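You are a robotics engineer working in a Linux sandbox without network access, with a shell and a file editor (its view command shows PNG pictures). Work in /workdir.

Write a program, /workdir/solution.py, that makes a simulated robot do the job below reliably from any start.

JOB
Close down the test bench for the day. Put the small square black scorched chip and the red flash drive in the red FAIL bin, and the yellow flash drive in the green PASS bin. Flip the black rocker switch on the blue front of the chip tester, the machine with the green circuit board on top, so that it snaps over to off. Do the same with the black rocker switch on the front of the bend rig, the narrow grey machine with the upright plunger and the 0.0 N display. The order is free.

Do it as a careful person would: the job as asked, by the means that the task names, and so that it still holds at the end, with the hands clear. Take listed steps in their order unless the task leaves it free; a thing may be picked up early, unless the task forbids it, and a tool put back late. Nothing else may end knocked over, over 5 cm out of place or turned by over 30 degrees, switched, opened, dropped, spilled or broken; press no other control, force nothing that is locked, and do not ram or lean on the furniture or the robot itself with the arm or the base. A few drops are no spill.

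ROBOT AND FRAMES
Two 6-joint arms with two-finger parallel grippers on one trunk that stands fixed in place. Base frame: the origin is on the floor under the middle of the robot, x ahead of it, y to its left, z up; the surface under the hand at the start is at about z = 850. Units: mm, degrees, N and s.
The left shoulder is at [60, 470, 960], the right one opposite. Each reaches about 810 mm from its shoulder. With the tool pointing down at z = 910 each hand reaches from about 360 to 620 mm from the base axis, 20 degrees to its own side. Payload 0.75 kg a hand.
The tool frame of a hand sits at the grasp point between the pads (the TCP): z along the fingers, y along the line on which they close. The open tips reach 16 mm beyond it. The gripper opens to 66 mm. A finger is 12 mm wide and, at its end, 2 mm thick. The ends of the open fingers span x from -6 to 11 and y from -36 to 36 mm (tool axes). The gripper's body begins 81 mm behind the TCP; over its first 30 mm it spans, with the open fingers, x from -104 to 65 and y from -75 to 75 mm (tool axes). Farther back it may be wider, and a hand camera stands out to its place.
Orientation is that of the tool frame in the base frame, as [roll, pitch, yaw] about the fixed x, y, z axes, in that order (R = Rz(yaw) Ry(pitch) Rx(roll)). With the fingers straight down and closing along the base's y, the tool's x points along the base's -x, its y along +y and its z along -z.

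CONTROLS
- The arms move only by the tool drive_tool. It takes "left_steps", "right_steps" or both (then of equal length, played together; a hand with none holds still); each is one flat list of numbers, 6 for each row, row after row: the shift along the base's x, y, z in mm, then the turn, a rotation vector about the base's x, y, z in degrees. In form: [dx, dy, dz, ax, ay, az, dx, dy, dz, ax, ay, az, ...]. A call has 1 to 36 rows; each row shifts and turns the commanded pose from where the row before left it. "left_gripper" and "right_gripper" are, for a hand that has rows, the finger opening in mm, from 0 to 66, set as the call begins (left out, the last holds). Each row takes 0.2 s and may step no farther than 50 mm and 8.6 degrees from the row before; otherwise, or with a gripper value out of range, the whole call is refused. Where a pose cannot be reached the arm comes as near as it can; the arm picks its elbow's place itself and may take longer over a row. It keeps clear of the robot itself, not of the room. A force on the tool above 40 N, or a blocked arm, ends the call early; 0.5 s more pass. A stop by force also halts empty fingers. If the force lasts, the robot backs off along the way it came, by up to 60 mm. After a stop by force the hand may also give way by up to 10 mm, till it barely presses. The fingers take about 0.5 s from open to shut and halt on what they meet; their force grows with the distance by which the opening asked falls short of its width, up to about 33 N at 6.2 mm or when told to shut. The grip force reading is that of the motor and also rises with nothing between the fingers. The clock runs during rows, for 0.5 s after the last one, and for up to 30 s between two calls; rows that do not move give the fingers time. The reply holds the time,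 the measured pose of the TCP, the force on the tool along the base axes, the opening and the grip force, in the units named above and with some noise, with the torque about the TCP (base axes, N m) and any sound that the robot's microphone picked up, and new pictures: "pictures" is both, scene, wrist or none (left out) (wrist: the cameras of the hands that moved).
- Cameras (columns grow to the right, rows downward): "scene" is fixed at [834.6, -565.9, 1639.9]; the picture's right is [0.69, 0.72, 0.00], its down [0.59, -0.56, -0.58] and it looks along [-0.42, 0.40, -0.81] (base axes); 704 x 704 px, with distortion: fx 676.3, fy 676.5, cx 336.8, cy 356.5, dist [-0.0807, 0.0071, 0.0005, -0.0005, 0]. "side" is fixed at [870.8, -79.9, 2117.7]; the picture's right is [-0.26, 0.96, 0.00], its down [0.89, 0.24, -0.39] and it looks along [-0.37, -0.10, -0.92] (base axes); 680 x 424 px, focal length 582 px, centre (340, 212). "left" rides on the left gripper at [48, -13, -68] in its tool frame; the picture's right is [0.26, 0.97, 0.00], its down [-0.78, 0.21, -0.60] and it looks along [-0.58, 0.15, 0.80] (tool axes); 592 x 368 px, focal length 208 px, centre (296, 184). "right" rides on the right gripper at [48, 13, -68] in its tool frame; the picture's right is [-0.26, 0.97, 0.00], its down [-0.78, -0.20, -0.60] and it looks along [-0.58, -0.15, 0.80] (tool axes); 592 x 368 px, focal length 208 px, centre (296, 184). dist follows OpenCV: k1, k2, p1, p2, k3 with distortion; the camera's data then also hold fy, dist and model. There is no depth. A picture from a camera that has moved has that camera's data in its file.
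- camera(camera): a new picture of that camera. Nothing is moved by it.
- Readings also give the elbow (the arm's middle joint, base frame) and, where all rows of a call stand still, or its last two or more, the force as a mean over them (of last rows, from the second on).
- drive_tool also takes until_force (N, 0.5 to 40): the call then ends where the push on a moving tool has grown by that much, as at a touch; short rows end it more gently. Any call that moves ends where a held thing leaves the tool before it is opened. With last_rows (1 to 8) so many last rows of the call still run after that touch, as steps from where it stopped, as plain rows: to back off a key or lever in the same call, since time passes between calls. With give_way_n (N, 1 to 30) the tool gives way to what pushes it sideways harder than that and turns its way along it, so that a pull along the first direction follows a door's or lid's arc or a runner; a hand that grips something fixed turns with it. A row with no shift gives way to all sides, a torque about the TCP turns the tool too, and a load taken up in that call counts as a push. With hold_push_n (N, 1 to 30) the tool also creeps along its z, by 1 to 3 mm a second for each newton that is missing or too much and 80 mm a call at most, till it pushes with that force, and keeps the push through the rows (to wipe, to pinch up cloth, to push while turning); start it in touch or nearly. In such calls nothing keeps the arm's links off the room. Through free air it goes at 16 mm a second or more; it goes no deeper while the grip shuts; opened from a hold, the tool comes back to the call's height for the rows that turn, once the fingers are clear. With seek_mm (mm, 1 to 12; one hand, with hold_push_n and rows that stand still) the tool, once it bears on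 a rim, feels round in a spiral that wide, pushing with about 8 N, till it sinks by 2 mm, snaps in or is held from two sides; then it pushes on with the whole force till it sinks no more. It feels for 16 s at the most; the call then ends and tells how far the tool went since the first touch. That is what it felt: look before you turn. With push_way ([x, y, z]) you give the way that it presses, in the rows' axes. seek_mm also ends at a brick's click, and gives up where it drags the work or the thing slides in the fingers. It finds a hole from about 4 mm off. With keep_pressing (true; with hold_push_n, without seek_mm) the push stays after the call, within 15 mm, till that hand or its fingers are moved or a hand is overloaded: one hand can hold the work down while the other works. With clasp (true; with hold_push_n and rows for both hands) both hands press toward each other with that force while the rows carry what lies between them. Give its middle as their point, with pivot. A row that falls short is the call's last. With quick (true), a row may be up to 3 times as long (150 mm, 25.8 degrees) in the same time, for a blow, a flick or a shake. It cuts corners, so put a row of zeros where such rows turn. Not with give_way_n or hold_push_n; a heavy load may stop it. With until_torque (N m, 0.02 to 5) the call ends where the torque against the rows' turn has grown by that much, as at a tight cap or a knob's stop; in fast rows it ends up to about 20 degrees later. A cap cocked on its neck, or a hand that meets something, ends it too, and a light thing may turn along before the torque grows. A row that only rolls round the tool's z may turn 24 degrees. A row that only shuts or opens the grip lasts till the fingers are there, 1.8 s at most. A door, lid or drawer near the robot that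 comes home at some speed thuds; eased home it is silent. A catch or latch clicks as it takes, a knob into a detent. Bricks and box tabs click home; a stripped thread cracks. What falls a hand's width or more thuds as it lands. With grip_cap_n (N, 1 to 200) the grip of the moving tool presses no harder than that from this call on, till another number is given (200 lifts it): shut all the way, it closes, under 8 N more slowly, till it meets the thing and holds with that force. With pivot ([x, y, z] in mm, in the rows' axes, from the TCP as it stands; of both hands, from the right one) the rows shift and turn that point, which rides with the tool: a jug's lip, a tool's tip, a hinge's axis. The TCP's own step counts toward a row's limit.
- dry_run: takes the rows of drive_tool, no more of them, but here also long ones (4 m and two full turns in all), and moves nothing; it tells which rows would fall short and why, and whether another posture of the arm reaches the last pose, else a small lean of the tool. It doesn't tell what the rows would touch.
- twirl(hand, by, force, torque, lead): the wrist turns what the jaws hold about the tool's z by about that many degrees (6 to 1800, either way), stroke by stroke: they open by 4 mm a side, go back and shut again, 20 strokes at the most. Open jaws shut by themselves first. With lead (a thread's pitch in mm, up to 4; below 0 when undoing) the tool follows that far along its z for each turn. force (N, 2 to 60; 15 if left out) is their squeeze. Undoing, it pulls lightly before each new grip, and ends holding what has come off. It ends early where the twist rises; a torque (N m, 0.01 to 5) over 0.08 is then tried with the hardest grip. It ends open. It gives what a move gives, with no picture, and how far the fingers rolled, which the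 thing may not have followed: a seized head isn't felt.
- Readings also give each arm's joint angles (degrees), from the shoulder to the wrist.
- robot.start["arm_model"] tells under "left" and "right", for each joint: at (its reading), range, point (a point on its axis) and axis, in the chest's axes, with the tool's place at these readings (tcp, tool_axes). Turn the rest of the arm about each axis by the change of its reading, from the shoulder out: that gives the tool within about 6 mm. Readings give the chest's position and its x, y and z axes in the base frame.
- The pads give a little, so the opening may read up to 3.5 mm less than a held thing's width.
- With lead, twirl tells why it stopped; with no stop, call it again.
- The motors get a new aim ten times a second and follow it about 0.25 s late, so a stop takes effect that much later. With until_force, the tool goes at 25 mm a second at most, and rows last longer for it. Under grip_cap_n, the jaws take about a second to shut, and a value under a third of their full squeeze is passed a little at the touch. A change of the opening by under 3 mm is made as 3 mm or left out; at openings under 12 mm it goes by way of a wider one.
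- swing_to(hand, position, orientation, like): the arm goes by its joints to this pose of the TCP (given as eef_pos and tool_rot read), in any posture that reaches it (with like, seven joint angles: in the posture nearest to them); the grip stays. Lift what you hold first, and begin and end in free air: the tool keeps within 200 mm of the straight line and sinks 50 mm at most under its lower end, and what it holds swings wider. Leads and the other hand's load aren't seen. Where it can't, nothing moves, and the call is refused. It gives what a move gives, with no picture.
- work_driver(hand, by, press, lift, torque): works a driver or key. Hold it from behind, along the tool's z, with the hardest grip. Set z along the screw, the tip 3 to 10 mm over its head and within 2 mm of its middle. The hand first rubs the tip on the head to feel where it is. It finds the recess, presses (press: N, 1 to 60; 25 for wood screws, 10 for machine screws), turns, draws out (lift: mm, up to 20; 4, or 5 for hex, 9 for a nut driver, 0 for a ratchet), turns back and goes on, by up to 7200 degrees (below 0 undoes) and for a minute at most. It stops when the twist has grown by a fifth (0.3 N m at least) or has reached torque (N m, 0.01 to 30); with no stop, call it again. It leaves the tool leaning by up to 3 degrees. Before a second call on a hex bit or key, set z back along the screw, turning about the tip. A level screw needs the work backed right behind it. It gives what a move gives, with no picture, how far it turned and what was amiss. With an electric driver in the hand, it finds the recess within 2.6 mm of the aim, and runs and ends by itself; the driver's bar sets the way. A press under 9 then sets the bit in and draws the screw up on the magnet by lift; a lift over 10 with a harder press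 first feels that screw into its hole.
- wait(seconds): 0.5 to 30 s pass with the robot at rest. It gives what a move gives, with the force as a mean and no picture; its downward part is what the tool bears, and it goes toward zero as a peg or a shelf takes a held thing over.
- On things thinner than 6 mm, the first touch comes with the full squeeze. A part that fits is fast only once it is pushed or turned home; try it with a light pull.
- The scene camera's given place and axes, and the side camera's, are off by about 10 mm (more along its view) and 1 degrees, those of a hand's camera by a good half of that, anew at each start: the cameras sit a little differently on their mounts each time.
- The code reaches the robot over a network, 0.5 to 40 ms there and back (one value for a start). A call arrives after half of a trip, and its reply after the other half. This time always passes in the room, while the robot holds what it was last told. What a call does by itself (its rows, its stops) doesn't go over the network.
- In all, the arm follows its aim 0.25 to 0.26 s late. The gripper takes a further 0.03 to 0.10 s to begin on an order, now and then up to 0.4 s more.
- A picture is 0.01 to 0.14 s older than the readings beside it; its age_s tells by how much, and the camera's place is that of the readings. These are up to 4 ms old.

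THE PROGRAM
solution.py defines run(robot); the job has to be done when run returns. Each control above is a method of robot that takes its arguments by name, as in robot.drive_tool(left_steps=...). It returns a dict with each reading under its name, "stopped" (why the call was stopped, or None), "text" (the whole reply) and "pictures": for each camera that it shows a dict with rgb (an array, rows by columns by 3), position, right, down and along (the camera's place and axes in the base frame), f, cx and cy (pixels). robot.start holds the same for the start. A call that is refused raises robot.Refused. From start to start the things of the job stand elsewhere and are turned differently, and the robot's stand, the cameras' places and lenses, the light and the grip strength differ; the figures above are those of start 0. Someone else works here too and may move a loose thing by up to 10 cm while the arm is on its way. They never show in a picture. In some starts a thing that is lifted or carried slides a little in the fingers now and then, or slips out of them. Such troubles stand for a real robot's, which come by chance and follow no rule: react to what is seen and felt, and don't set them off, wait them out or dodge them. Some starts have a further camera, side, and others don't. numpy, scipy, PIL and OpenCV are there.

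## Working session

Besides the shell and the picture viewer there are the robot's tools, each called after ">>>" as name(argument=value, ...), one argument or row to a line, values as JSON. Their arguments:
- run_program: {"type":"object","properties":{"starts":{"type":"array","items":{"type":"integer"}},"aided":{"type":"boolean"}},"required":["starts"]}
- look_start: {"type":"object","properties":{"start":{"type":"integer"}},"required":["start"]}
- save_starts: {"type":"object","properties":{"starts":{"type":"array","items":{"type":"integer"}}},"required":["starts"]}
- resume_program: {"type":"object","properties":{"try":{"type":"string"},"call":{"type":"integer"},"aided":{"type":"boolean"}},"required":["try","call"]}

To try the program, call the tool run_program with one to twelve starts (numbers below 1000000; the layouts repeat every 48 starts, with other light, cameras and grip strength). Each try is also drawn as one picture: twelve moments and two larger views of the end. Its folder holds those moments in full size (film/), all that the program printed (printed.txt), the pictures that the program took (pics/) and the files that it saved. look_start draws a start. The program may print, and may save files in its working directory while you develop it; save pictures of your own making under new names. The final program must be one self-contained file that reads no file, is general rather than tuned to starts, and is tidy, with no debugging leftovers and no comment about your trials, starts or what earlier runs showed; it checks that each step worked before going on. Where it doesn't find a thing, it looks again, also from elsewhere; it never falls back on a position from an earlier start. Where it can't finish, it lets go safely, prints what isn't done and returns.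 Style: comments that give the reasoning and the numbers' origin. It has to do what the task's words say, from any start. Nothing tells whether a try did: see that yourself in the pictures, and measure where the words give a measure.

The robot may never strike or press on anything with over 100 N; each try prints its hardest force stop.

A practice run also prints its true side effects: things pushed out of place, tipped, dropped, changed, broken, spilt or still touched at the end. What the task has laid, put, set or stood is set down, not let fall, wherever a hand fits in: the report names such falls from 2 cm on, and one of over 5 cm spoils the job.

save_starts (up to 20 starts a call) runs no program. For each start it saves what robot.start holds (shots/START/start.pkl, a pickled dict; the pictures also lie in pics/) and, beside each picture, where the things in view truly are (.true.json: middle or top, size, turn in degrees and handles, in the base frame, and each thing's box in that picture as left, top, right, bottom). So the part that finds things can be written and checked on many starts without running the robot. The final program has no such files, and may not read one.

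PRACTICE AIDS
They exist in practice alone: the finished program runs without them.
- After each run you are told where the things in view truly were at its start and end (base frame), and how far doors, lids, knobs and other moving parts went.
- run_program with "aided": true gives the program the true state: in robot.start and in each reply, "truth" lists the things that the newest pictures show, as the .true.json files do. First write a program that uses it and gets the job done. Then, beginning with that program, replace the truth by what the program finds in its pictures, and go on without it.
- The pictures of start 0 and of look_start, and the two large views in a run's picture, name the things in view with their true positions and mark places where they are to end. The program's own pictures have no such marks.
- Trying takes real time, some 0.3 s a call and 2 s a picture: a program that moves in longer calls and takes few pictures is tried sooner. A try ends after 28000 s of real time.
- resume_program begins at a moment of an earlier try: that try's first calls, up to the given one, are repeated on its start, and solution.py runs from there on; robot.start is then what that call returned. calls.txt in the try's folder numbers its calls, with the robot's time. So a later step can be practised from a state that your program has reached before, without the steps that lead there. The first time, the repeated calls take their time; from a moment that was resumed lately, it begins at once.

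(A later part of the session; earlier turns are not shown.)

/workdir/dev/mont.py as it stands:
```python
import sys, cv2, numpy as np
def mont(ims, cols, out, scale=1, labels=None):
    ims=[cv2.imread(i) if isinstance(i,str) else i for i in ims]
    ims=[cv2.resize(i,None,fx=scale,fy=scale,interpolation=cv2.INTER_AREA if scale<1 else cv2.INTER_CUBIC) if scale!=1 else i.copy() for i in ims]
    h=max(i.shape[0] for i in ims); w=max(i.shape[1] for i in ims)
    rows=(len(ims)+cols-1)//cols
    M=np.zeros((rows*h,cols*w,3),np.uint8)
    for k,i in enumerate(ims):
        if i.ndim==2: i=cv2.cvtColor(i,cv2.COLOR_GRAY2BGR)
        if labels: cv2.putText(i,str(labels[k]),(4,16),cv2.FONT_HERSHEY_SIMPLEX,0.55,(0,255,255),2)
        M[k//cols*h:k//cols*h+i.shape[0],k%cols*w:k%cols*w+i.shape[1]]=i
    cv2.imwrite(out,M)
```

```bash
cd /workdir && ls && wc -l parts/*.py && cat parts/p6_job.py
```

```text
__pycache__
dev
mk.sh
parts
pics
runs
shots
solution.py
start0
v
  231 parts/p1_core.py
  158 parts/p2_calib.py
  180 parts/p3a_see.py
  125 parts/p3b_panel.py
  105 parts/p4_arm.py
  266 parts/p5_plan.py
  488 parts/p6_job.py
 1553 total


# ---------------------------------------------------------------- the job

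KINDS = (FAIL_BIN, PASS_BIN, CHIP, RED_DRIVE, YELLOW_DRIVE)
SORTING = ((CHIP, FAIL_BIN), (RED_DRIVE, FAIL_BIN), (YELLOW_DRIVE, PASS_BIN))
MOVED = 130.0  # a thing may be moved by 10 cm, and two cameras may disagree by 3 cm
PLAUSIBLE = 0.42  # a score that is worth a closer look
NO_WAY, RELAY, NEW_ARM = 1e3, 60.0, 20.0  # costs, on the scale of the plans
# Camera height, yaw, lean and way of the lean for the calibration: each wrist joint swings wide.
SURVEY = ((300, 0, 10, 0), (245, 50, 5, 60), (240, -50, 10, -60), (190, 20, 30, 0),
          (260, -25, 25, -50), (280, -60, 0, 0), (300, 30, 20, 70), (200, 65, 10, 0))
# Views of one thing, the second from more nearly overhead; past a load, the camera looks aside.
LOOKS = ((300,), (220, 35, -15, 0))
LOADED_LOOKS = ((300, 0, 0, 0, 17, 28), (300, 0, 0, 0, 17, -28))


class Job:
    """What is known about the bench, and the steps that act on it."""

    def __init__(self, robot):
        self.robot = robot
        self.arms = [Arm(robot, side) for side in SHOULDER]
        self.known = {}  # each kind of loose thing, where it was last seen or put
        self.doubted = {kind: [] for kind in KINDS}  # places that a closer look ruled out
        self.wide = []  # the fixed cameras' pictures, till a hand moves again
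        self.focus = np.array([550.0, 0.0])  # the middle of the work, once the chip is found
        self.done = set()

    # ------------------------------------------------------------ getting about

    def room(self, arm, without=None):
        return Room([thing for kind, thing in self.known.items() if kind is not without],
                    list(arm.panels.values()))

    def other(self, arm):
        return self.arms[arm is self.arms[0]]

    def nearest(self, place):
        """The arm to look at a place with; one that is at work already is worth 15 cm."""
        return min(self.arms, key=lambda arm: np.linalg.norm(place[:2] - SHOULDER[arm.side][:2])
                   - 150 * arm.calibrated)

    def check_load(self, arm):
        """A load has left the fingers if they have closed further than its width allows."""
        if arm.load and arm.reply["stopped"]:
            arm.drive([STILL] * 3)
        if arm.load and arm.reading.opening < arm.load.kind.size[1] / 2:
            kind, arm.load = arm.load.kind, None
            self.known[kind] = Found(kind, arm.pose[0][:2], 0.0, 0.0)
            raise Setback(f"the {kind.name} left the fingers")

    def go(self, arm, path, **options):
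        stopped = arm.follow(path, **options)
        self.check_load(arm)
        if stopped:
            raise Setback(f"the {arm.side} arm was stopped")

    def rise(self, arm):
        """Bring the fingertips and their load up to where they clear the bins."""
        for _ in range(3):
            p, R = arm.pose
            lowest = p[2] + np.min(np.vstack([TIP, arm.load.outline if arm.load else TIP]) @ R[2])
            if lowest > TRAVEL_LEVEL - 12:
                break
            arm.follow([raised(arm.side, (p, R), TRAVEL_LEVEL - lowest)], pace=15)
            self.check_load(arm)

    def travel(self, arm, goal, grip=None):
        """Through free air, with the other arm out of the way."""
        self.park(self.other(arm))
        self.move(arm, goal, grip)

    def move(self, arm, goal, grip=None):
        self.wide = []
        self.rise(arm)
        if min(self.room(arm).clearance(pose, OPEN) for pose in arm.sweep(goal)) < ENOUGH_ROOM:
            # The hand is 20 cm long across: turn it well away from the machines.
            self.go(arm, [raised(arm.side, (arm.pose[0] - [70, 0, 0], arm.pose[1]), 40)])
            self.go(arm, arm.sweep(raised(arm.side, (goal[0] - [70, 0, 0], goal[1]), 40)))
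        self.go(arm, arm.sweep(goal), grip=grip)

    def park(self, arm):
        """Ahead of its shoulder and 20 cm up, a hand is clear of the work and of the view."""
        rest = SHOULDER[arm.side] + [290, 0, 100], tool_turn(0)
        if arm.miss(rest) > 35:
            self.move(arm, rest)

    # ------------------------------------------------------------ looking

    def calibrate(self, arm):
        """Survey the bench toward the work, which also shows the machines behind it."""
        if arm.calibrated:
            return
        shoulder = SHOULDER[arm.side][:2]
        way = np.clip(bearing(self.focus - shoulder), -35, 35)  # further round lies no bench
        readings = []
        for reach, way in ((520, way), (430, way / 3)):
            centre = shoulder + reach * rot_z(way)[:2, 0]
            for look in SURVEY:
                pose = viewpoint(arm.side, self.room(arm), np.r_[centre, BENCH], *look)
                if pose is not None:
                    self.travel(arm, pose, OPEN)
                    arm.look()
                    readings.append(arm.reading)
            mount = fit_mount(readings, arm.mount)
            error, spots = fit_joint_errors(readings, mount or arm.mount, centre)
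            dbg('cal', arm.side, len(readings), mount and mount[0], error, spots)
            if mount and spots > 80:
                break
        # A fit that rests on a handful of spots is worse than none.
        arm.mount, arm.joint_error, arm.calibrated = mount or arm.mount, error * (spots > 30), True
        views = [arm.view(reading) for reading in readings]
        arm.mat = mat_colour(views)
        self.note_panels(arm, views)

    def note_panels(self, arm, views):
        for machine in (TESTER, RIG):
            if machine not in arm.panels:
                panel = find_panel(views, machine)
                dbg('panel', machine.name, panel.place, round(panel.yaw, 1), round(panel.score, 2))
                if panel.score > 0.67:  # the fronts score about 0.8, their neighbours below 0.6
                    arm.panels[machine] = panel

    def spot(self, view, kind, near=None, radius=0.0):
        """The best fit for a thing, also where it lies in a bin or upside down after a fall."""
        fits = [find_thing(view, kind, near, radius, avoid=self.doubted[kind])]
        for zones in kind.overturned if fits[0].score < SURE else ():
            fit = find_thing(view, kind, near, radius, zones=zones, avoid=self.doubted[kind])
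            fits.append(replace(fit, score=0.8 * fit.score))  # a plainer pattern says less
        for box in [self.known[b] for b in BINS if b in self.known and kind not in BINS]:
            if near is None or beyond_outline(box, near) < radius:
                zones = LABEL_ON_RED if (kind, box.kind) == (RED_DRIVE, FAIL_BIN) else None
                place, reach = (near, radius) if 0 < radius < 80 else (box.place, 80)
                fit = find_thing(view, kind, place, reach, BIN_FLOOR, zones)
                if shows_floor(view, box, fit.place):
                    fit.within = box.kind if box.view is view else None
                    fits = [f for f in fits if beyond_outline(box, f.place) > 0] + [fit]
        return max(fits, key=lambda fit: fit.score)

    def take_stock(self, view, wanted=None):
        """Renew the place of all that a view shows well, the bins first. A small thing counts
        as moved only if it is the one that the view was taken for."""
        for kind in [kind for kind in KINDS if kind in self.known]:
            radius = MOVED if kind is wanted or kind in BINS else 40
            fit = self.spot(view, kind, self.known[kind].place, radius)
            if fit.score >= SURE or kind is wanted: dbg('   see', kind.name, fit.place, round(fit.yaw), round(fit.score, 2), fit.within and fit.within.name)
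            if fit.score >= SURE:
                self.known[kind] = fit

    def inspect(self, arm, kind):
        """Measure a thing, and what is round it, from above with the arm that is going to act."""
        self.calibrate(arm)
        last = self.known[kind]
        for look in LOADED_LOOKS if arm.load else LOOKS:
            pose = viewpoint(arm.side, self.room(arm), np.r_[last.place, BENCH], *look)
            if pose is not None:
                self.travel(arm, pose, None if arm.load else OPEN)
                self.take_stock(arm.look(), kind)
                if self.known[kind] is not last:
                    return self.known[kind]
        del self.known[kind]
        if last.view:
            self.doubted[kind].append(last.place)
        raise Setback(f"the {kind.name} is not where it was thought to be")

    def wide_views(self):
        if not self.wide:
            for arm in self.arms:
                self.park(arm)
            names = [name for name in ("scene", "side") if name in self.robot.start["pictures"]]
            self.wide = [View(self.robot.camera(camera=name)["pictures"][name]) for name in names]
        return self.wide

    def hand_views(self):
        """Pictures from both hands that together cover all that the arms reach."""
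        for arm in self.arms:
            outward = np.sign(SHOULDER[arm.side][1])
            for x, y in ((360, 50), (600, 100), (620, 380), (560, 680), (380, 650), (400, 330)):
                pose = viewpoint(arm.side, self.room(arm), np.array([x, y * outward, BENCH]))
                if pose is not None:
                    self.travel(arm, pose, None if arm.load else OPEN)
                    yield arm.look()

    def locate(self, kind):
        """Where a thing was last seen; if that is not known, search the whole bench."""
        if kind in self.known:
            return self.known[kind]
        fits = []
        for view in self.wide_views():
            self.take_stock(view)
            fits.append(self.spot(view, kind))
        if max(fit.score for fit in fits) < PLAUSIBLE or len(self.doubted[kind]) > 1:
            for view in self.hand_views():
                fits.append(self.spot(view, kind))
                if fits[-1].score > SURE + 0.1:
                    break
        best = max(fits, key=lambda fit: fit.score)
        dbg('locate', kind.name, [(f.place, round(f.score, 2)) for f in fits])
        if best.score < PLAUSIBLE:
            self.doubted[kind] = []  # give the places that were ruled out a second chance
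            raise Setback(f"the {kind.name} is nowhere to be seen")
        self.known[kind] = best
        return best

    # ------------------------------------------------------------ sorting

    def grasp_plan(self, arm, thing):
        return plan_grasp(arm.side, self.room(arm, thing.kind), thing)

    def bin_plan(self, arm, load, box):
        return plan_release(arm.side, self.room(arm, load.kind), spots_in(box), load)

    def relay_cost(self, arm, kind, box):
        """What it takes to pass a thing on by way of the bench, for the other arm to bin it."""
        other, upright = self.other(arm), (np.array([0, 0, BENCH + TIP[2]]), tool_turn(0, 10))
        plan = self.bin_plan(other, Load.of(Found(kind, np.zeros(2), 0, 1), upright), box)
        return plan.cost + RELAY + NEW_ARM * (not other.calibrated) if plan else NO_WAY

    def choose_arm(self, thing, box):
        """The arm that is to pick a thing up, and whether it then has to pass it on."""
        choices = []
        for arm in self.arms:
            grasp = self.grasp_plan(arm, thing)
            if grasp:
                plan = self.bin_plan(arm, Load.of(thing, grasp.pose), box)
                ways = (plan.cost if plan else NO_WAY), self.relay_cost(arm, thing.kind, box)
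                dbg('choice', arm.side, grasp.cost, ways)
                choices.append((grasp.cost + min(ways) + NEW_ARM * (not arm.calibrated), arm,
                                ways[1] < ways[0]))
        # A rough place may only seem out of reach: let the nearest arm measure it.
        return min(choices, key=lambda c: c[0])[1:] if choices else (self.nearest(thing.place), False)

    def pick(self, arm, thing):
        """Go down in stages, looking at each, since the thing may be moved at any time."""
        kind, plan = thing.kind, self.grasp_plan(arm, thing)
        if plan is None:
            raise Setback(f"the {arm.side} hand has no room to take the {kind.name}")
        dbg('grasp', plan.cost, plan.pose[0], plan.opening, inverse(arm.side, plan.pose))
        self.travel(arm, plan.above, plan.opening)
        arm.settle(plan.above, 4)
        shift = np.zeros(3)
        for share in (1, 0.45, 0.18, 0):
            p, R = between(plan.pose, plan.above, share)
            if share == 0:
                height = arm.land((p + shift, R))
                dbg('landed', height)
                if height > 10:
                    raise Setback(f"something is in the way beside the {kind.name}")
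            elif share < 1:
                self.go(arm, [(p + shift, R)], pace=12)
            fit = self.spot(arm.look(), kind, thing.place + shift[:2], 20)
            dbg('  close', share, fit.place - thing.place, round(fit.yaw - thing.yaw), round(fit.score, 2), arm.pose[0] - p - shift)
            shift[:2] = fit.place - thing.place
            if fit.score < PLAUSIBLE or np.linalg.norm(shift) > 12:
                raise Setback(f"the {kind.name} has moved")
        arm.drive([STILL] * 5, grip=0)
        # The pads give by up to 3.5 mm; any other width is not the thing, or not squarely.
        dbg('width', arm.reading.opening)
        if not -5 < arm.reading.opening - kind.size[1] < 4:
            arm.drive([STILL] * 4, grip=plan.opening)
            raise Setback(f"the fingers missed the {kind.name}")
        arm.load = Load.of(fit, arm.pose)
        del self.known[kind]
        self.rise(arm)

    def set_down(self, arm, plan, floor, is_clear):
        """Lower the load, with a look at each stage, and let go of it once it rests."""
        dbg('release', plan.cost, plan.pose[0], inverse(arm.side, plan.pose))
        self.travel(arm, plan.above)
        arm.settle(plan.above, 4)
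        for share in (1, 0.55):
            if share < 1:
                self.go(arm, [between(plan.pose, plan.above, share)], pace=12)
            if not is_clear(arm.look()):
                raise Setback(f"the place for the {arm.load.kind.name} has changed")
        self.go(arm, [between(plan.pose, plan.above, 0.2)], pace=12)
        height = arm.land(plan.pose)
        dbg('landed', height)
        self.check_load(arm)
        if height > 15:
            raise Setback(f"the {arm.load.kind.name} does not get down")
        self.known[arm.load.kind] = arm.load.lying(arm.pose, floor)
        arm.load = None
        arm.drive([STILL] * 4, grip=plan.opening)
        self.go(arm, [between(plan.pose, plan.above, 0.5), plan.above], pace=15)

    def put_on_bench(self, arm, passing_on):
        """Set the load on bare mat: where both arms reach it, or else close to the hand."""
        kind, other = arm.load.kind, self.other(arm)
        views, room = self.wide_views(), self.room(arm)
        patch = level_grid((-55, -55), (56, 56), 5.0, 0.0)
        spots = []
        for spot in level_grid((270, -600), (560, 601), 20.0, BENCH).reshape(-1, 3):
            far = max(np.linalg.norm(spot - SHOULDER[a.side]) for a in (arm, other)[:1 + passing_on])
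            gap = min([beyond_outline(thing, spot) for thing in room.things], default=100)
            bare = max(mat_share(view, spot + patch, unseen=0) for view in views)
            spots.append((max(far - 540, 0) / 2 + max(90 - gap, 0) + 300 * (1 - bare), *spot))
        for spot in sorted(spots)[:40:4]:
            plan = plan_release(arm.side, room, [spot], arm.load)
            if plan and (not passing_on or self.grasp_plan(other, arm.load.lying(plan.pose, BENCH))):
                around = np.array(spot[1:]) + 0.6 * patch
                return self.set_down(arm, plan, BENCH, lambda view: mat_share(view, around) > 0.8)
        raise Setback(f"there is no free place for the {kind.name}")

    def advance(self, kind, bin_kind):
        """Bring a thing one step nearer to its bin; true once it has been seen lying in it."""
        box = self.locate(bin_kind)
        arm = next((arm for arm in self.arms if arm.load), None)
        if arm is None:
            thing = self.locate(kind)
            if thing.within is not bin_kind and beyond_outline(box, thing.place) < 0:
                thing = self.inspect(self.nearest(box.place), kind)
            if thing.within is bin_kind:
                return True
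            arm, passing_on = self.choose_arm(thing, self.known[bin_kind])
            if not passing_on:
                self.inspect(arm, bin_kind)
            self.pick(arm, self.inspect(arm, kind))
        elif self.bin_plan(arm, arm.load, box):
            self.inspect(arm, bin_kind)
        box = self.known[bin_kind]
        plan = self.bin_plan(arm, arm.load, box)
        if plan and plan.cost <= self.relay_cost(arm, kind, box):
            if box.view.hand != arm.side:
                return False
            self.set_down(arm, plan, BIN_FLOOR, lambda view: bin_is_there(view, box))
        else:
            self.put_on_bench(arm, passing_on=True)
        return False

    def sort(self, kind, bin_kind):
        self.done.discard(kind)
        for _ in range(10):
            try:
                if self.advance(kind, bin_kind):
                    self.done.add(kind)
                    return
            except Setback as setback:
                print(f"Setback: {setback}.")
        self.empty_hands()

    def empty_hands(self):
        for arm in self.arms * 3:
            try:
                if arm.load:
                    self.put_on_bench(arm, passing_on=False)
            except Setback as setback:
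                print(f"Setback: {setback}.")

    # ------------------------------------------------------------ switching off

    def press_plan(self, machine):
        """The arm that gets at a machine's rocker best, and how."""
        things = list(self.known.values())
        if not any(machine in arm.panels for arm in self.arms):
            self.calibrate(self.nearest(self.focus))
        panel = next((arm.panels[machine] for arm in self.arms if machine in arm.panels), None)
        arm = min(self.arms, key=lambda arm: NEW_ARM * (not arm.calibrated)
                  + plan_press(arm.side, things, panel).cost) if panel else None
        for looker in [arm] if arm else self.arms:
            self.calibrate(looker)
            outward = np.sign(SHOULDER[looker.side][1])
            for y in (0, 250, 500):  # a front that the survey missed is looked for along the bench
                pose = viewpoint(looker.side, self.room(looker), np.array([700, y * outward, BENCH]),
                                 height=220, lean=25, aim=30)
                if machine not in looker.panels and pose is not None:
                    self.travel(looker, pose, OPEN)
                    self.note_panels(looker, [looker.look()])
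        if arm is None or machine not in arm.panels:
            raise Setback(f"the front of the {machine.name} has not been seen well")
        return arm, plan_press(arm.side, things, arm.panels[machine])

    def display(self, arm, machine):
        """How much lettering a machine's display shows, seen between the open fingers."""
        u0, u1, z0, z1 = machine.display
        middle = on_panel(arm.panels[machine], np.array((u0 + u1) / 2), np.array((z0 + z1) / 2))
        pose = viewpoint(arm.side, self.room(arm), middle, height=160, lean=25, aim=33)
        if pose is None:
            return None
        self.travel(arm, pose, OPEN)
        return lettering(arm.look(), arm.panels[machine])

    def aim(self, arm, plan, panel):
        """Bring the shut fingertips up to a rocker, measuring it again on the way."""
        self.travel(arm, plan.pose(panel, *APPROACH[0]), 50)
        for stage in APPROACH[1:3]:
            self.go(arm, [plan.pose(panel, *stage)], pace=12)
            seen = refine_panel([arm.look()], panel, 1.5, -62, yaw_too=False)
            dbg('   refine', seen.place - panel.place, round(seen.score, 2), arm.pose[0] - plan.pose(panel, *stage)[0])
            if seen.score > SURE and np.linalg.norm(seen.place - panel.place) < 15:
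                panel = seen
        arm.drive([STILL] * 4, grip=0)
        for stage in APPROACH[3:]:
            arm.follow([plan.pose(panel, *stage)], pace=8)
            dbg('   stage', stage, arm.pose[0] - plan.pose(panel, *stage)[0], arm.reading.joints)
        return panel

    def push(self, arm, plan, panel, touch, lead):
        """Push toward the upper half of a rocker, and tell where the nose got to.

        The first push creeps. At this reach friction alone reads 20 to 35 N, so the stop at
        40 N may end it too soon; a later one then goes `lead` N past that touch in a single row.
        """
        way, target = plan.way(panel), plan.nose(panel, 0, 0)
        # The joints give by the square of their lever: about 2 N a mm with the wrist 16 cm over
        # the fingertips, 14 N a mm with the arm stretched out flat.
        give = (arm.pose[1][2, 2] * (HAND + TIP[2])) ** 2 / 60e3
        arm.clicked, arm.hardest, trailing = False, 0.0, 0.0
        for _ in range(25):
            nose = arm.pose[0] + arm.pose[1] @ NOSE
            left = (target - nose) @ way
            steer = np.clip(target - nose - left * way, -1.5, 1.5) * (left > 10)
            dbg('   push', round(left, 1), target - nose - left * way, round(trailing, 1), arm.reply[arm.side + '_wrist_force'])
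            step = 2 if touch is None else np.clip((touch - nose) @ way + 2 + lead * give, 2, 45)
            stopped = arm.drive([np.r_[step * way + steer, 0, 0, 0], STILL])
            ahead = (arm.pose[0] + arm.pose[1] @ NOSE - nose) @ way
            trailing = max(trailing + step - ahead, 0)
            if arm.clicked or stopped or touch is not None or trailing > 3 + 25 * give or left < -6:
                break
        dbg('   end', round(left - ahead, 1), 'step', round(step, 1), 'give', round(give, 2), arm.reply[arm.side + '_wrist_force'])
        return nose + max(ahead, 0) * way

    def press(self, arm, plan, machine, touch, lead):
        panel = arm.panels[machine]
        dbg('press', plan, np.hypot(*(panel.place - SHOULDER[arm.side])[:2]), lead)
        reached = self.push(arm, plan, self.aim(arm, plan, panel), touch, lead)
        # Drawing back lets the arm sag by 2 cm, so it goes up at the same time.
        p, R = arm.pose
        arm.follow([(p - 20 * plan.way(panel) + 25 * UP, R), plan.pose(panel, 90, 70)], pace=12)
        return reached if touch is None or (reached - touch) @ plan.way(panel) > 0 else touch

    def switch_off(self, machine):
        """Press, and go by the display going dark; by the click if the display can't be read."""
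        lit, touch, lead = None, None, 0
        for _ in range(8):
            try:
                arm, plan = self.press_plan(machine)
                lit = lit or self.display(arm, machine)
                touch = self.press(arm, plan, machine, touch, lead)
                now = self.display(arm, machine)
                dbg('display', lit, now, arm.clicked)
                if now < lit / 2 if now is not None and lit and lit > 0.035 else arm.clicked:
                    self.done.add(machine)
                    return
                # A switch takes 25 N at most. If more has not done it, feel for it afresh.
                touch, lead = (touch, lead + 8) if arm.hardest < 72 and lead < 32 else (None, 0)
            except Setback as setback:
                print(f"Setback: {setback}.")

    # ------------------------------------------------------------ the whole of it

    def work(self):
        for kind in KINDS:
            try:
                self.locate(kind)
            except Setback as setback:
                print(f"Setback: {setback}.")
        if CHIP in self.known:
            self.focus = self.known[CHIP].place - [0, 40]  # the boards lie to its right
        for kind, bin_kind in SORTING:
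            self.sort(kind, bin_kind)
        for machine in (TESTER, RIG):
            self.switch_off(machine)
        # Someone else works here too: see that all is still where it was put.
        for kind in self.done.intersection(self.known):
            self.known[kind].within = None
        for kind, bin_kind in SORTING:
            self.sort(kind, bin_kind)
        for arm in self.arms:
            self.park(arm)

    def report(self):
        open_steps = [f"the {kind.name} is not seen in the {box.name}" for kind, box in SORTING
                      if kind not in self.done]
        open_steps += [f"the {machine.name} is not seen to be off" for machine in (TESTER, RIG)
                       if machine not in self.done]
        print("Not done: " + "; ".join(open_steps) + "." if open_steps else "The bench is closed down.")


def run(robot):
    job = Job(robot)
    try:
        job.work()
    except (Setback, robot.Refused) as trouble:
        print(f"Stopped early: {trouble}.")
        job.empty_hands()
    job.report()
```

```bash
cd /workdir && cat parts/p4_arm.py && cat dev/x3.py && cat dev/ld.py && cat dev/sub.py
```

```text
# ---------------------------------------------------------------- moving an arm

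STILL = np.zeros(6)  # a row that only lets time pass


class Setback(Exception):
    """A step did not work out. The hand draws back, and the job goes on from a fresh look."""


class Arm:
    """One arm, steered by its true pose: the reading, corrected by the calibration.

    The soft joints rest up to 2 cm off their command, so every move is given as a step from
    where the hand is, and is followed by corrections where the place matters.
    """

    def __init__(self, robot, side):
        self.robot, self.side = robot, side
        self.reply, self.reading = robot.start, Reading.of(side, robot.start)
        (p, R), camera = self.reading.pose, given_camera(self.reading.picture)
        self.mount = R.T @ (camera[0] - p), R.T @ camera[1]
        self.joint_error = np.zeros(6)
        self.calibrated = False
        self.mat = None  # the bench mat's colour in this hand's camera
        self.panels = {}  # the machines' fronts as this arm has measured them
        self.grip, self.load = OPEN, None
        self.clicked, self.hardest = False, 0.0  # what a push has sounded and felt like

    @property
    def pose(self):
        return self.reading.true_pose(self.joint_error)

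    def drive(self, rows, grip=None, **options):
        """Play rows; tells why they were stopped, or None."""
        if grip is not None or self.reply.get("stopped"):  # a stop also halts the fingers
            self.grip = self.grip if grip is None else float(grip)
            options[self.side + "_gripper"] = self.grip
        for first in range(0, len(rows), 36):
            options[self.side + "_steps"] = np.ravel(rows[first:first + 36]).astype(float).tolist()
            self.reply = self.robot.drive_tool(**options)
            self.reading = Reading.of(self.side, self.reply)
            self.clicked |= "click" in str(self.reply.get("heard"))
            if self.reply["stopped"]:
                force = re.search(r"at (\d+) N", self.reply["stopped"])
                self.hardest = max(self.hardest, float(force[1]) if force else 0)
                break
        return self.reply["stopped"]

    def follow(self, path, pace=35.0, **options):
        """Go through a list of poses on straight lines, `pace` mm a row."""
        rows = []
        for a, b in zip([self.pose] + path, path):
            step = np.r_[b[0] - a[0], turn_between(a[1], b[1])]
            n = int(max(np.linalg.norm(step[:3]) / pace, np.linalg.norm(step[3:]) / 8)) + 1
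            rows += [step / n] * n
        return self.drive(rows + [STILL], **options)

    def sweep(self, goal):
        """A straight line to `goal` on which the hand turns as the joints would turn it, so the
        wrist never takes the short way through its end stop."""
        start, end = self.reading.joints + self.joint_error, inverse(self.side, goal)
        here = self.pose[0]
        n = int(np.abs(end - start).max() / 20) + 1
        return [(here + s * (goal[0] - here), forward(self.side, start + s * (end - start))[1])
                for s in np.arange(1, n) / n] + [goal]

    def miss(self, goal):
        """How far off the hand is, in mm or degrees, whichever is more."""
        p, R = self.pose
        return max(np.linalg.norm(goal[0] - p), np.linalg.norm(turn_between(R, goal[1])))

    def settle(self, goal, within, tries=3):
        for _ in range(tries):
            if self.miss(goal) > within:
                self.follow([goal], pace=10)

    def land(self, goal):
        """Go down to `goal` and on till the hand bears on something; tells how high that was.

        The force reading is mostly friction, but a hand that stands trails its command. The
        joints' play explains 5 mm of that, and each further mm presses with 1 to 3 N, which is
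        taken back at the end so that the fingers drag nothing along.
        """
        stopped = self.follow([goal], pace=5)
        trailing = max(self.pose[0][2] - goal[0][2], 0)
        for _ in range(12):
            height = self.pose[0][2]
            if stopped or trailing > (5 if height - goal[0][2] < 3 else 14):
                break
            stopped = self.drive([[0, 0, -3, 0, 0, 0], STILL])
            trailing = max(trailing + 3 - (height - self.pose[0][2]), 0)
        height = self.pose[0][2] - goal[0][2]
        if not stopped:
            self.drive([[0, 0, max(trailing - 1, 0), 0, 0, 0]])
        return height

    def look(self):
        """A picture from the hand at rest. It is older than its reading, so wait a row first."""
        self.drive([STILL], pictures="wrist")
        return self.view(self.reading)

    def view(self, reading):
        return hand_view(reading, self.joint_error, self.mount, self.mat, self.load)


# ---- dev helpers
import pickle, builtins, traceback, time
np.set_printoptions(precision=1,suppress=True,linewidth=200)
LOG=[]
def dbg(*a):
    with open('dbg.txt','a') as f: builtins.print(len(LOG)-1,*a,file=f)
def print(*a):
    builtins.print(*a); dbg('>>>',*a)
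class Spy:
    def __init__(s,r): s.r=r; s.start=r.start; s.Refused=r.Refused; LOG.append(('start',{},r.start))
    def __getattr__(s,n):
        def f(**k):
            o=getattr(s.r,n)(**k); LOG.append((n,k,o))
            if o.get('stopped') or o.get('heard'): dbg('!!!',o.get('stopped'),o.get('heard'))
            return o
        return f
_run=run; JOBS=[]
_init=Job.__init__
def _i(self,r): _init(self,r); JOBS.append(self)
Job.__init__=_i
def run(robot):
    try: _run(Spy(robot))
    finally:
        dbg('clock',LOG[-1][2].get('clock'),'cpu',time.process_time())
        for n,k,o in LOG:
            for p in (o.get('pictures') or {}).values(): p['rgb']=cv2.imencode('.png',np.asarray(p['rgb']))[1]
        pickle.dump((LOG,{a.side:(a.joint_error,a.mount) for a in JOBS[0].arms}),open('log.pkl','wb'))
import glob,pickle,json,time
exec(''.join(open(f).read() for f in sorted(glob.glob('/workdir/parts/p*.py'))))
from mont import mont
np.set_printoptions(precision=2,suppress=True,linewidth=200)
def nominal_mount(r):
    c=given_camera(r.picture); return r.pose[1].T@(c[0]-r.pose[0]),r.pose[1].T@c[1]
def dbg(*a): pass
def load(run):
    d=sorted(glob.glob(f'/workdir/runs/{run}*'))[-1] if '_' not in run or not run[-1].isdigit() else f'/workdir/runs/{run}'
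    L,C=pickle.load(open(d+'/log.pkl','rb'))
    for n,k,o in L:
        for p in (o.get('pictures') or {}).values():
            if p['rgb'].ndim<3: p['rgb']=cv2.imdecode(p['rgb'],1)
    return L,C
def pics(L,ids,out,cols=3,scale=1):
    ims=[];lab=[]
    for i in ids:
        for c,p in (L[i][2].get('pictures') or {}).items(): ims.append(np.ascontiguousarray(p['rgb'][...,::-1])); lab.append(f'{i} {c}')
    mont(ims,cols,'/workdir/v/'+out,scale,lab)
def trace(L,C,h,a,b):
    for i in range(a,b+1):
        n,k,o=L[i]; r=Reading.of(h,o); p,R=r.true_pose(C[h][0]); s=np.reshape(k.get(h+'_steps',[0]*6),(-1,6))
        print(i,len(s),s.sum(0).round(1),p.round(1),'F',o[h+'_wrist_force'],'w',r.opening,r.joints,(o['stopped'] or '')[:40])
def sub(f,*pairs):
    f='/workdir/parts/'+f; s=open(f).read()
    for a,b in pairs:
        assert s.count(a)==1,(f,a,s.count(a))
        s=s.replace(a,b)
    open(f,'w').write(s)
def between(f,a,b,new):
    f='/workdir/parts/'+f; s=open(f).read(); i=s.index(a); j=s.index(b,i) if b else len(s)
    open(f,'w').write(s[:i]+new+s[j:])
```

```bash
cd /workdir && cat parts/p1_core.py parts/p2_calib.py
```

```text
"""Close down the test bench: sort a chip and two flash drives into bins, switch two machines off.

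The arms' readings are some degrees off, so each arm first calibrates itself from a few pictures
of the bench and of its own fingers. After that, every thing is looked at again from close by,
right before the hand touches it, and again afterwards to check the result.
Units are mm, degrees and N. A pose is a pair (position, rotation matrix) in the base frame.
"""
import re
from dataclasses import dataclass, replace
from functools import cached_property
from itertools import combinations, product

import cv2
import numpy as np
from scipy.optimize import least_squares, minimize
from scipy.spatial.transform import Rotation

BENCH = 850.0  # height of the bench top, as given with the job
UP = np.array([0.0, 0.0, 1.0])


# ---------------------------------------------------------------- geometry

def turn(vector):
    """Rotation matrix of a rotation vector in degrees."""
    return Rotation.from_rotvec(vector, degrees=True).as_matrix()


def turn_between(start, end):
    """Rotation vector, about the base axes, that takes one orientation to another."""
    return Rotation.from_matrix(end @ start.T).as_rotvec(degrees=True)


def rot_z(angle):
    c, s = np.cos(np.radians(angle)), np.sin(np.radians(angle))
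    return np.array([[c, -s, 0], [s, c, 0], [0, 0, 1]])


def rot_y(angle):
    c, s = np.cos(np.radians(angle)), np.sin(np.radians(angle))
    return np.array([[c, 0, s], [0, 1, 0], [-s, 0, c]])


def bearing(vector):
    return np.degrees(np.arctan2(vector[1], vector[0]))


def tool_turn(yaw, lean=0.0, toward=None):
    """Fingers down, the camera looking out along `yaw`, the tips swung by `lean` to `toward`."""
    toward = yaw if toward is None else toward
    return rot_z(toward) @ rot_y(-lean) @ rot_z(yaw - toward) @ rot_y(180)


def given_camera(picture):
    """The camera pose that comes with a picture; its axes are rounded, so square them up."""
    u, _, v = np.linalg.svd(np.array([picture[k] for k in ("right", "down", "along")], float).T)
    return np.array(picture["position"], float), u @ v


def pixels(points, camera, lens):
    """Array coordinates of points in a picture; what lies behind the lens lands far outside."""
    local = (points - camera[0]) @ camera[1]
    depth = np.maximum(local[..., 2], 1e-3)
    x, y = local[..., 0] / depth, local[..., 1] / depth
    if lens.get("dist") is not None:
        k1, k2, p1, p2, k3 = lens["dist"]
        r = np.minimum(x * x + y * y, 1.5)  # the polynomial folds back far outside the picture
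        gain = 1 + r * (k1 + r * (k2 + r * k3))
        x, y = (x * gain + 2 * p1 * x * y + p2 * (r + 2 * x * x),
                y * gain + p1 * (r + 2 * y * y) + 2 * p2 * x * y)
    uv = np.stack([lens["f"] * x + lens["cx"], lens.get("fy", lens["f"]) * y + lens["cy"]], -1)
    return np.clip(uv - 0.5, -3e3, 3e3)


def lookup(image, uv):
    """Bilinear values at a 2-D array of array coordinates; zero outside the image."""
    return cv2.remap(image, uv.astype(np.float32), None, cv2.INTER_LINEAR)


def level_grid(low, high, step, z):
    """Points of a level rectangle: rows run along x, columns along y."""
    x, y = np.meshgrid(np.arange(low[0], high[0], step), np.arange(low[1], high[1], step),
                       indexing="ij")
    return np.dstack([x, y, np.full_like(x, z)])


def ramp(value, low, high):
    return np.clip((value - low) / (high - low), 0, 1).astype(np.float32)


def blur(image, sigma):
    return cv2.GaussianBlur(image, (0, 0), sigma)


# ---------------------------------------------------------------- the arm's build

# Link lengths from robot.start["arm_model"]. Joints here: waist, shoulder, elbow, forearm roll,
# wrist pitch, wrist roll, all zero with the arm pointing straight up.
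SHOULDER = {"left": np.array([60.0, 470.0, 960.0]), "right": np.array([60.0, -470.0, 960.0])}
JOINT_SIGN = {"left": np.array([-1, 1, 1, -1, 1, -1]), "right": np.ones(6)}
UPPER_ARM = np.array([59.55, 0.0, 300.0])
FOREARM = 300.0
HAND = 199.7
UPPER_LENGTH = np.linalg.norm(UPPER_ARM)
STRETCHED = UPPER_LENGTH + FOREARM  # shoulder to wrist with a straight elbow
OPEN = 66.0

# A finger in the tool frame, y counted outward from its pad, measured in the hand cameras'
# pictures. Its three straight outline edges (inner, tip, outer) each run with the finger on the
# same side; hull and root enclose all of it.
TIP = np.array([2.5, 0.0, 16.0])
FINGER_EDGES = np.array([[[-3.9, 0.45, 14.9], [-26.0, 6.4, -46.1]],
                         [[7.2, 0.35, 16.2], [-2.4, 0.25, 16.0]],
                         [[15.8, 22.3, -31.1], [6.2, 2.45, 14.9]]])
FINGER_HULL = np.array([[-3, 0, 16], [8, 0, 16], [7, 3, 16], [-27, 5, -48], [27, 5, -49],
                        [17, 25, -31], [19, 33, -39], [20, 33, -47], [-22, 34, -44]])
FINGER_ROOT = np.array(list(product((-30, 25), (4, 27), (-50, -72))))


def forward(side, q):
    R = rot_z(q[0]) @ rot_y(q[1])
    elbow = SHOULDER[side] + R @ UPPER_ARM
    R = R @ rot_y(q[2])
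    wrist = elbow + FOREARM * R[:, 2]
    R = R @ rot_z(q[3]) @ rot_y(q[4]) @ rot_z(q[5])
    return wrist + HAND * R[:, 2], R


def stretch(side, pose):
    """How far the wrist is from the shoulder."""
    return np.linalg.norm(pose[0] - HAND * pose[1][:, 2] - SHOULDER[side])


def inverse(side, pose):
    """Joints for a pose, elbow up and forearm not flipped; a straight arm where it is too far."""
    w = pose[0] - HAND * pose[1][:, 2] - SHOULDER[side]
    d = min(np.linalg.norm(w), STRETCHED - 1e-3)
    crank = np.degrees(np.arctan2(UPPER_ARM[0], UPPER_ARM[2]))
    lift = np.arccos((UPPER_LENGTH ** 2 + d * d - FOREARM ** 2) / (2 * UPPER_LENGTH * d))
    bend = np.arccos((d * d - UPPER_LENGTH ** 2 - FOREARM ** 2) / (2 * UPPER_LENGTH * FOREARM))
    waist = bearing(w)
    shoulder = np.degrees(np.arctan2(np.hypot(w[0], w[1]), w[2]) - lift) - crank
    elbow = np.degrees(bend) + crank
    M = (rot_z(waist) @ rot_y(shoulder + elbow)).T @ pose[1]
    roll = (bearing(M[:, 2]) + 90) % 180 - 90
    M = rot_z(roll).T @ M
    pitch = np.degrees(np.arctan2(M[0, 2], M[2, 2]))
    return np.array([waist, shoulder, elbow, roll, pitch, bearing((rot_y(pitch).T @ M)[:, 0])])


def on_fingers(points, opening):
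    """Points of one finger, placed on both fingers of a gripper with this opening."""
    points = points + [0, opening / 2, 0]
    return np.array([points * [1, -1, 1], points])


@dataclass
class Reading:
    """What one reply says about one arm."""
    side: str
    joints: np.ndarray
    pose: tuple
    opening: float
    picture: dict

    @classmethod
    def of(cls, side, reply):
        joints = np.delete(reply[side + "_joint angles"], 2) * JOINT_SIGN[side]  # third is a dummy
        R = Rotation.from_euler("xyz", reply[side + "_tool_rot"], degrees=True).as_matrix()
        return cls(side, joints, (np.array(reply[side + "_eef_pos"], float), R),
                   reply[side + "_grip_width"], (reply.get("pictures") or {}).get(side))

    def true_pose(self, joint_error):
        """The read pose, which is finer than the read joints, moved by the joints' errors."""
        p0, R0 = forward(self.side, self.joints)
        p1, R1 = forward(self.side, self.joints + joint_error)
        return self.pose[0] + p1 - p0, R1 @ R0.T @ self.pose[1]


def mounted(tool, mount):
    """Pose of a camera that sits at `mount` in the frame of the tool."""
    return tool[0] + tool[1] @ mount[0], tool[1] @ mount[1]


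def nudged(pose, change):
    return pose[0] + change[:3], turn(change[3:]) @ pose[1]


# ---------------------------------------------------------------- pictures

class View:
    """A picture, the pose of its camera, and which of its pixels the fingers leave free."""

    def __init__(self, picture, camera=None, free=None, mat=None, hand=None):
        self.lens, self.hand = picture, hand
        self.rgb = np.asarray(picture["rgb"], np.float32)
        self.camera = camera or given_camera(picture)
        self.free = np.ones(self.rgb.shape[:2], np.float32) if free is None else free
        self.mat = mat  # the colour of the bench mat in this camera, if it is known already

    @cached_property
    def shades(self):
        return shade(blur(self.rgb, 0.6))

    @cached_property
    def classes(self):
        return colour_classes(self.rgb, mat_colour([self]) if self.mat is None else self.mat)

    def sample(self, image, points):
        """Values of `image` at a grid of points, and whether the picture shows each point."""
        uv = pixels(points, self.camera, self.lens)
        return lookup(image, uv), lookup(self.free, uv) > 0.99

    def grain(self, points):
        """Length on a level surface that one pixel covers there."""
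        ray = points - self.camera[0]
        return (ray ** 2).sum(-1) / np.maximum(-ray[..., 2], 1) / self.lens["f"]


def hand_view(reading, joint_error, mount, mat=None, load=None):
    """View through a hand camera; the fingers, their load and four pixels round them are masked."""
    free = np.ones(reading.picture["rgb"].shape[:2], np.uint8)
    parts = [*on_fingers(FINGER_HULL, reading.opening), *on_fingers(FINGER_ROOT, reading.opening)]
    if load:
        parts.append(np.vstack([load.outline, load.outline + load.kind.size[2] * load.up]))
    for part in parts:
        outline = cv2.convexHull(pixels(part, mount, reading.picture).round().astype(np.int32))
        cv2.fillConvexPoly(free, outline, 0)
        cv2.polylines(free, [outline], True, 0, 8)
    camera = mounted(reading.true_pose(joint_error), mount)
    return View(reading.picture, camera, free.astype(np.float32), mat, reading.side)


# ---------------------------------------------------------------- self-calibration

def fit_mount(readings, mount):
    """Where the camera truly sits on the hand, from the outline of the fingers.

    All readings have one opening, so the fingers stay dark in every picture while the room
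    behind them changes: a bright percentile of the stack leaves a clean silhouette.
    """
    lens, opening = readings[0].picture, readings[0].opening
    green = np.percentile([r.picture["rgb"][..., 1] for r in readings], 75, axis=0)
    light = blur(np.log(green + 20).astype(np.float32), 0.7)
    spans = [np.linspace(0.06, 1, 14), np.linspace(0.25, 0.75, 4), np.linspace(0.08, 1, 10)]

    def edge_points(ahead):
        points = [a + (s + ahead) * (b - a) for (a, b), span in zip(FINGER_EDGES, spans)
                  for s in span]
        return on_fingers(np.array(points), opening).reshape(-1, 3)

    points = edge_points(0)
    way = pixels(edge_points(0.01), mount, lens) - pixels(points, mount, lens)
    outward = way[:, ::-1] * [-1, 1] / np.linalg.norm(way, axis=1)[:, None]
    outward[:len(points) // 2] *= -1  # the mirrored finger

    # The mount is off by about 5 mm: try every shift within three times that.
    shifts = np.array(list(product(np.arange(-15, 15.1, 1.25), repeat=3)))
    uv = pixels(points - shifts[:, None], mount, lens)
    soft = blur(light, 1.3)
    inner, outer = lookup(soft, uv - 3 * outward), lookup(soft, uv + 3 * outward)
    rise = np.where((inner > 0) & (outer > 0), np.clip(outer - inner, -0.4, 0.4), 0)
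    change = np.r_[shifts[rise.mean(1).argmax()], 0, 0, 0]

    for reach in (6, 4, 3):
        uv = pixels(points, nudged(mount, change), lens)
        across = np.arange(-reach, reach + 0.1, 0.25)
        line = uv[:, None] + across[:, None] * outward[:, None]
        inner = lookup(light, line - 0.75 * outward[:, None])
        outer = lookup(light, line + 0.75 * outward[:, None])
        rise = np.where((inner > 0) & (outer > 0), outer - inner, 0)
        edge, good = line[np.arange(len(uv)), rise.argmax(1)], rise.max(1) > 0.12

        def misfit(x):
            off = ((pixels(points, nudged(mount, x), lens) - edge) * outward).sum(1)
            return np.r_[off[good] / 0.5, x / [6, 6, 6, 0.4, 0.4, 0.4]]

        change = least_squares(misfit, change, loss="cauchy").x
    fitting = np.sum(np.abs(misfit(change)[:-6]) < 2)
    return nudged(mount, change) if fitting > 0.6 * len(points) else None


PATCH = 16  # cells from the middle of a compared patch to its edge


def print_map(view, grid):
    """The bench as it looks, and where it is seen well enough for sharp detail to be compared."""
    image, shown = view.sample(view.rgb, grid)
    usable = (shown & (view.grain(grid) < 3.0)).astype(np.uint8)
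    return blur(image, 1.0), cv2.erode(usable, np.ones((2 * PATCH + 1,) * 2), borderValue=0)


def mottle_map(view, grid):
    """The faint mottling of the bare mat: finer than shadows and glare, coarser than the noise."""
    light, shown = view.sample(view.shades.mean(2), grid)
    bare = (view.sample(view.classes["mat"], grid)[0] > 0.7) & shown & (view.grain(grid) < 3.0)
    bare = cv2.erode(bare.astype(np.float32), np.ones((7, 7)))
    fine, coarse = (blur(light * bare, s) / np.maximum(blur(bare, s), 1e-3) for s in (1.0, 4.0))
    usable = cv2.blur(bare, (2 * PATCH + 1,) * 2, borderType=cv2.BORDER_CONSTANT) > 0.6
    return np.clip(fine - coarse, -0.015, 0.015) * bare, usable.astype(np.uint8)


# What there is to compare: its map, cell size, height, least correlation, fewest matches in two
# pictures, and their scatter in mm. Boards, 2 mm thick, give the best matches where they lie.
TEXTURES = ((print_map, 1.0, BENCH + 2.3, 0.8, 12, 0.7), (mottle_map, 2.0, BENCH, 0.45, 6, 1.5))


def find_patches(first, second, mask, reach, least, fewest):
    """Rows of (row, column in one map, row, column in another) that show the same spot."""
    mask = cv2.copyMakeBorder(mask[PATCH:-PATCH, PATCH:-PATCH], *[PATCH] * 4, cv2.BORDER_CONSTANT)
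    grey = first.mean(2) if first.ndim == 3 else first
    corners = cv2.goodFeaturesToTrack(grey, 50, 0.01, 14, blockSize=9, mask=mask)
    pairs = []
    for col, row in [] if corners is None else corners[:, 0].astype(int):
        patch = first[row - PATCH:row + PATCH + 1, col - PATCH:col + PATCH + 1]
        top, left = max(row - PATCH - reach, 0), max(col - PATCH - reach, 0)
        window = second[top:row + PATCH + reach + 1, left:col + PATCH + reach + 1]
        score = cv2.matchTemplate(window, patch, cv2.TM_CCOEFF_NORMED)
        i, j = np.unravel_index(score.argmax(), score.shape)
        if score[i, j] > least and 0 < i < score.shape[0] - 1 and 0 < j < score.shape[1] - 1:
            fine = [0.5 * (lo - hi) / min(lo - 2 * mid + hi, -1e-6)  # top of a parabola
                    for lo, mid, hi in (score[i - 1:i + 2, j], score[i, j - 1:j + 2])]
            pairs.append([row, col, top + PATCH + i + fine[0], left + PATCH + j + fine[1]])
    if len(pairs) < fewest:
        return None
    # Tall things, shadows and the boards' repeating pattern do not follow one common warp.
    pairs = np.array(pairs)
    warp, agree = cv2.estimateAffine2D(pairs[:, :2].copy(), pairs[:, 2:].copy(),
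                                       ransacReprojThreshold=2.0)
    return pairs[agree[:, 0] > 0] if warp is not None and agree.sum() >= fewest else None


def match_bench(views, centre, reach):
    """Camera rays to the same spots: (two views, their rays, the spots' height, their scatter).

    Each picture is unwarped onto the bench; a patch of one is then found again in another
    within `reach` mm, whatever the two camera poses were.
    """
    matches = []
    for unwarp, step, level, least, fewest, scatter in TEXTURES:
        grid = level_grid(centre - [260, 380], centre + [200, 380], step, level)
        maps = [unwarp(view, grid) for view in views]
        for a, b in combinations(range(len(views)), 2):
            (first, usable_a), (second, usable_b) = maps[a], maps[b]
            pairs = find_patches(first, second, usable_a & usable_b, int(reach / step), least,
                                 fewest)
            if pairs is not None:
                rays = [(grid[0, 0] + step * np.c_[cells, np.zeros(len(cells))] - view.camera[0])
                        @ view.camera[1]
                        for view, cells in ((views[a], pairs[:, :2]), (views[b], pairs[:, 2:]))]
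                matches.append(((a, b), rays, level, scatter))
    return matches


def fit_joint_errors(readings, mount, centre):
    """Constant errors of the six joints that make all pictures of the bench agree.

    Returns them with the number of matched spots that fit. The job puts the errors at a few
    degrees, mostly in the light wrist; each picture may also be off by a little play of its own.
    The waist's error stays unknown: it turns all that this arm sees and does alike.
    """
    spread = np.r_[0.01, 0.7, 1, 3, 2.5, 2.5, np.tile([0.7] * 3 + [0.15] * 3, len(readings))]
    x, fitting = np.zeros(len(spread)), 0
    views = [hand_view(reading, x[:6], mount) for reading in readings]

    def gaps(x):
        cameras = [nudged(mounted(reading.true_pose(x[:6]), mount), play)
                   for reading, play in zip(readings, x[6:].reshape(-1, 6))]
        result = []
        for pair, both_rays, level, scatter in matches:
            spots = []
            for (origin, R), rays in zip([cameras[i] for i in pair], both_rays):
                rays = rays @ R.T
                spots.append(origin + rays * (level - origin[2]) / rays[:, 2:])
            result.append((spots[0] - spots[1])[:, :2] / scatter)
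        return np.vstack(result)

    for reach in (40, 16, 8):
        for view, reading in zip(views, readings):
            view.camera = mounted(reading.true_pose(x[:6]), mount)
        matches = match_bench(views, centre, reach)
        if not matches:
            break
        for slack in (reach / 2, reach / 4, reach / 8):  # false matches count less and less
            weight = 1 / np.hypot(1, np.linalg.norm(gaps(x), axis=1, keepdims=True) / slack)
            x = least_squares(lambda x: np.r_[(weight * gaps(x)).ravel(), x / spread], x,
                              x_scale=spread, max_nfev=3).x
        fitting = int(np.sum(np.linalg.norm(gaps(x), axis=1) < 2))
    return x[:6], fitting
```

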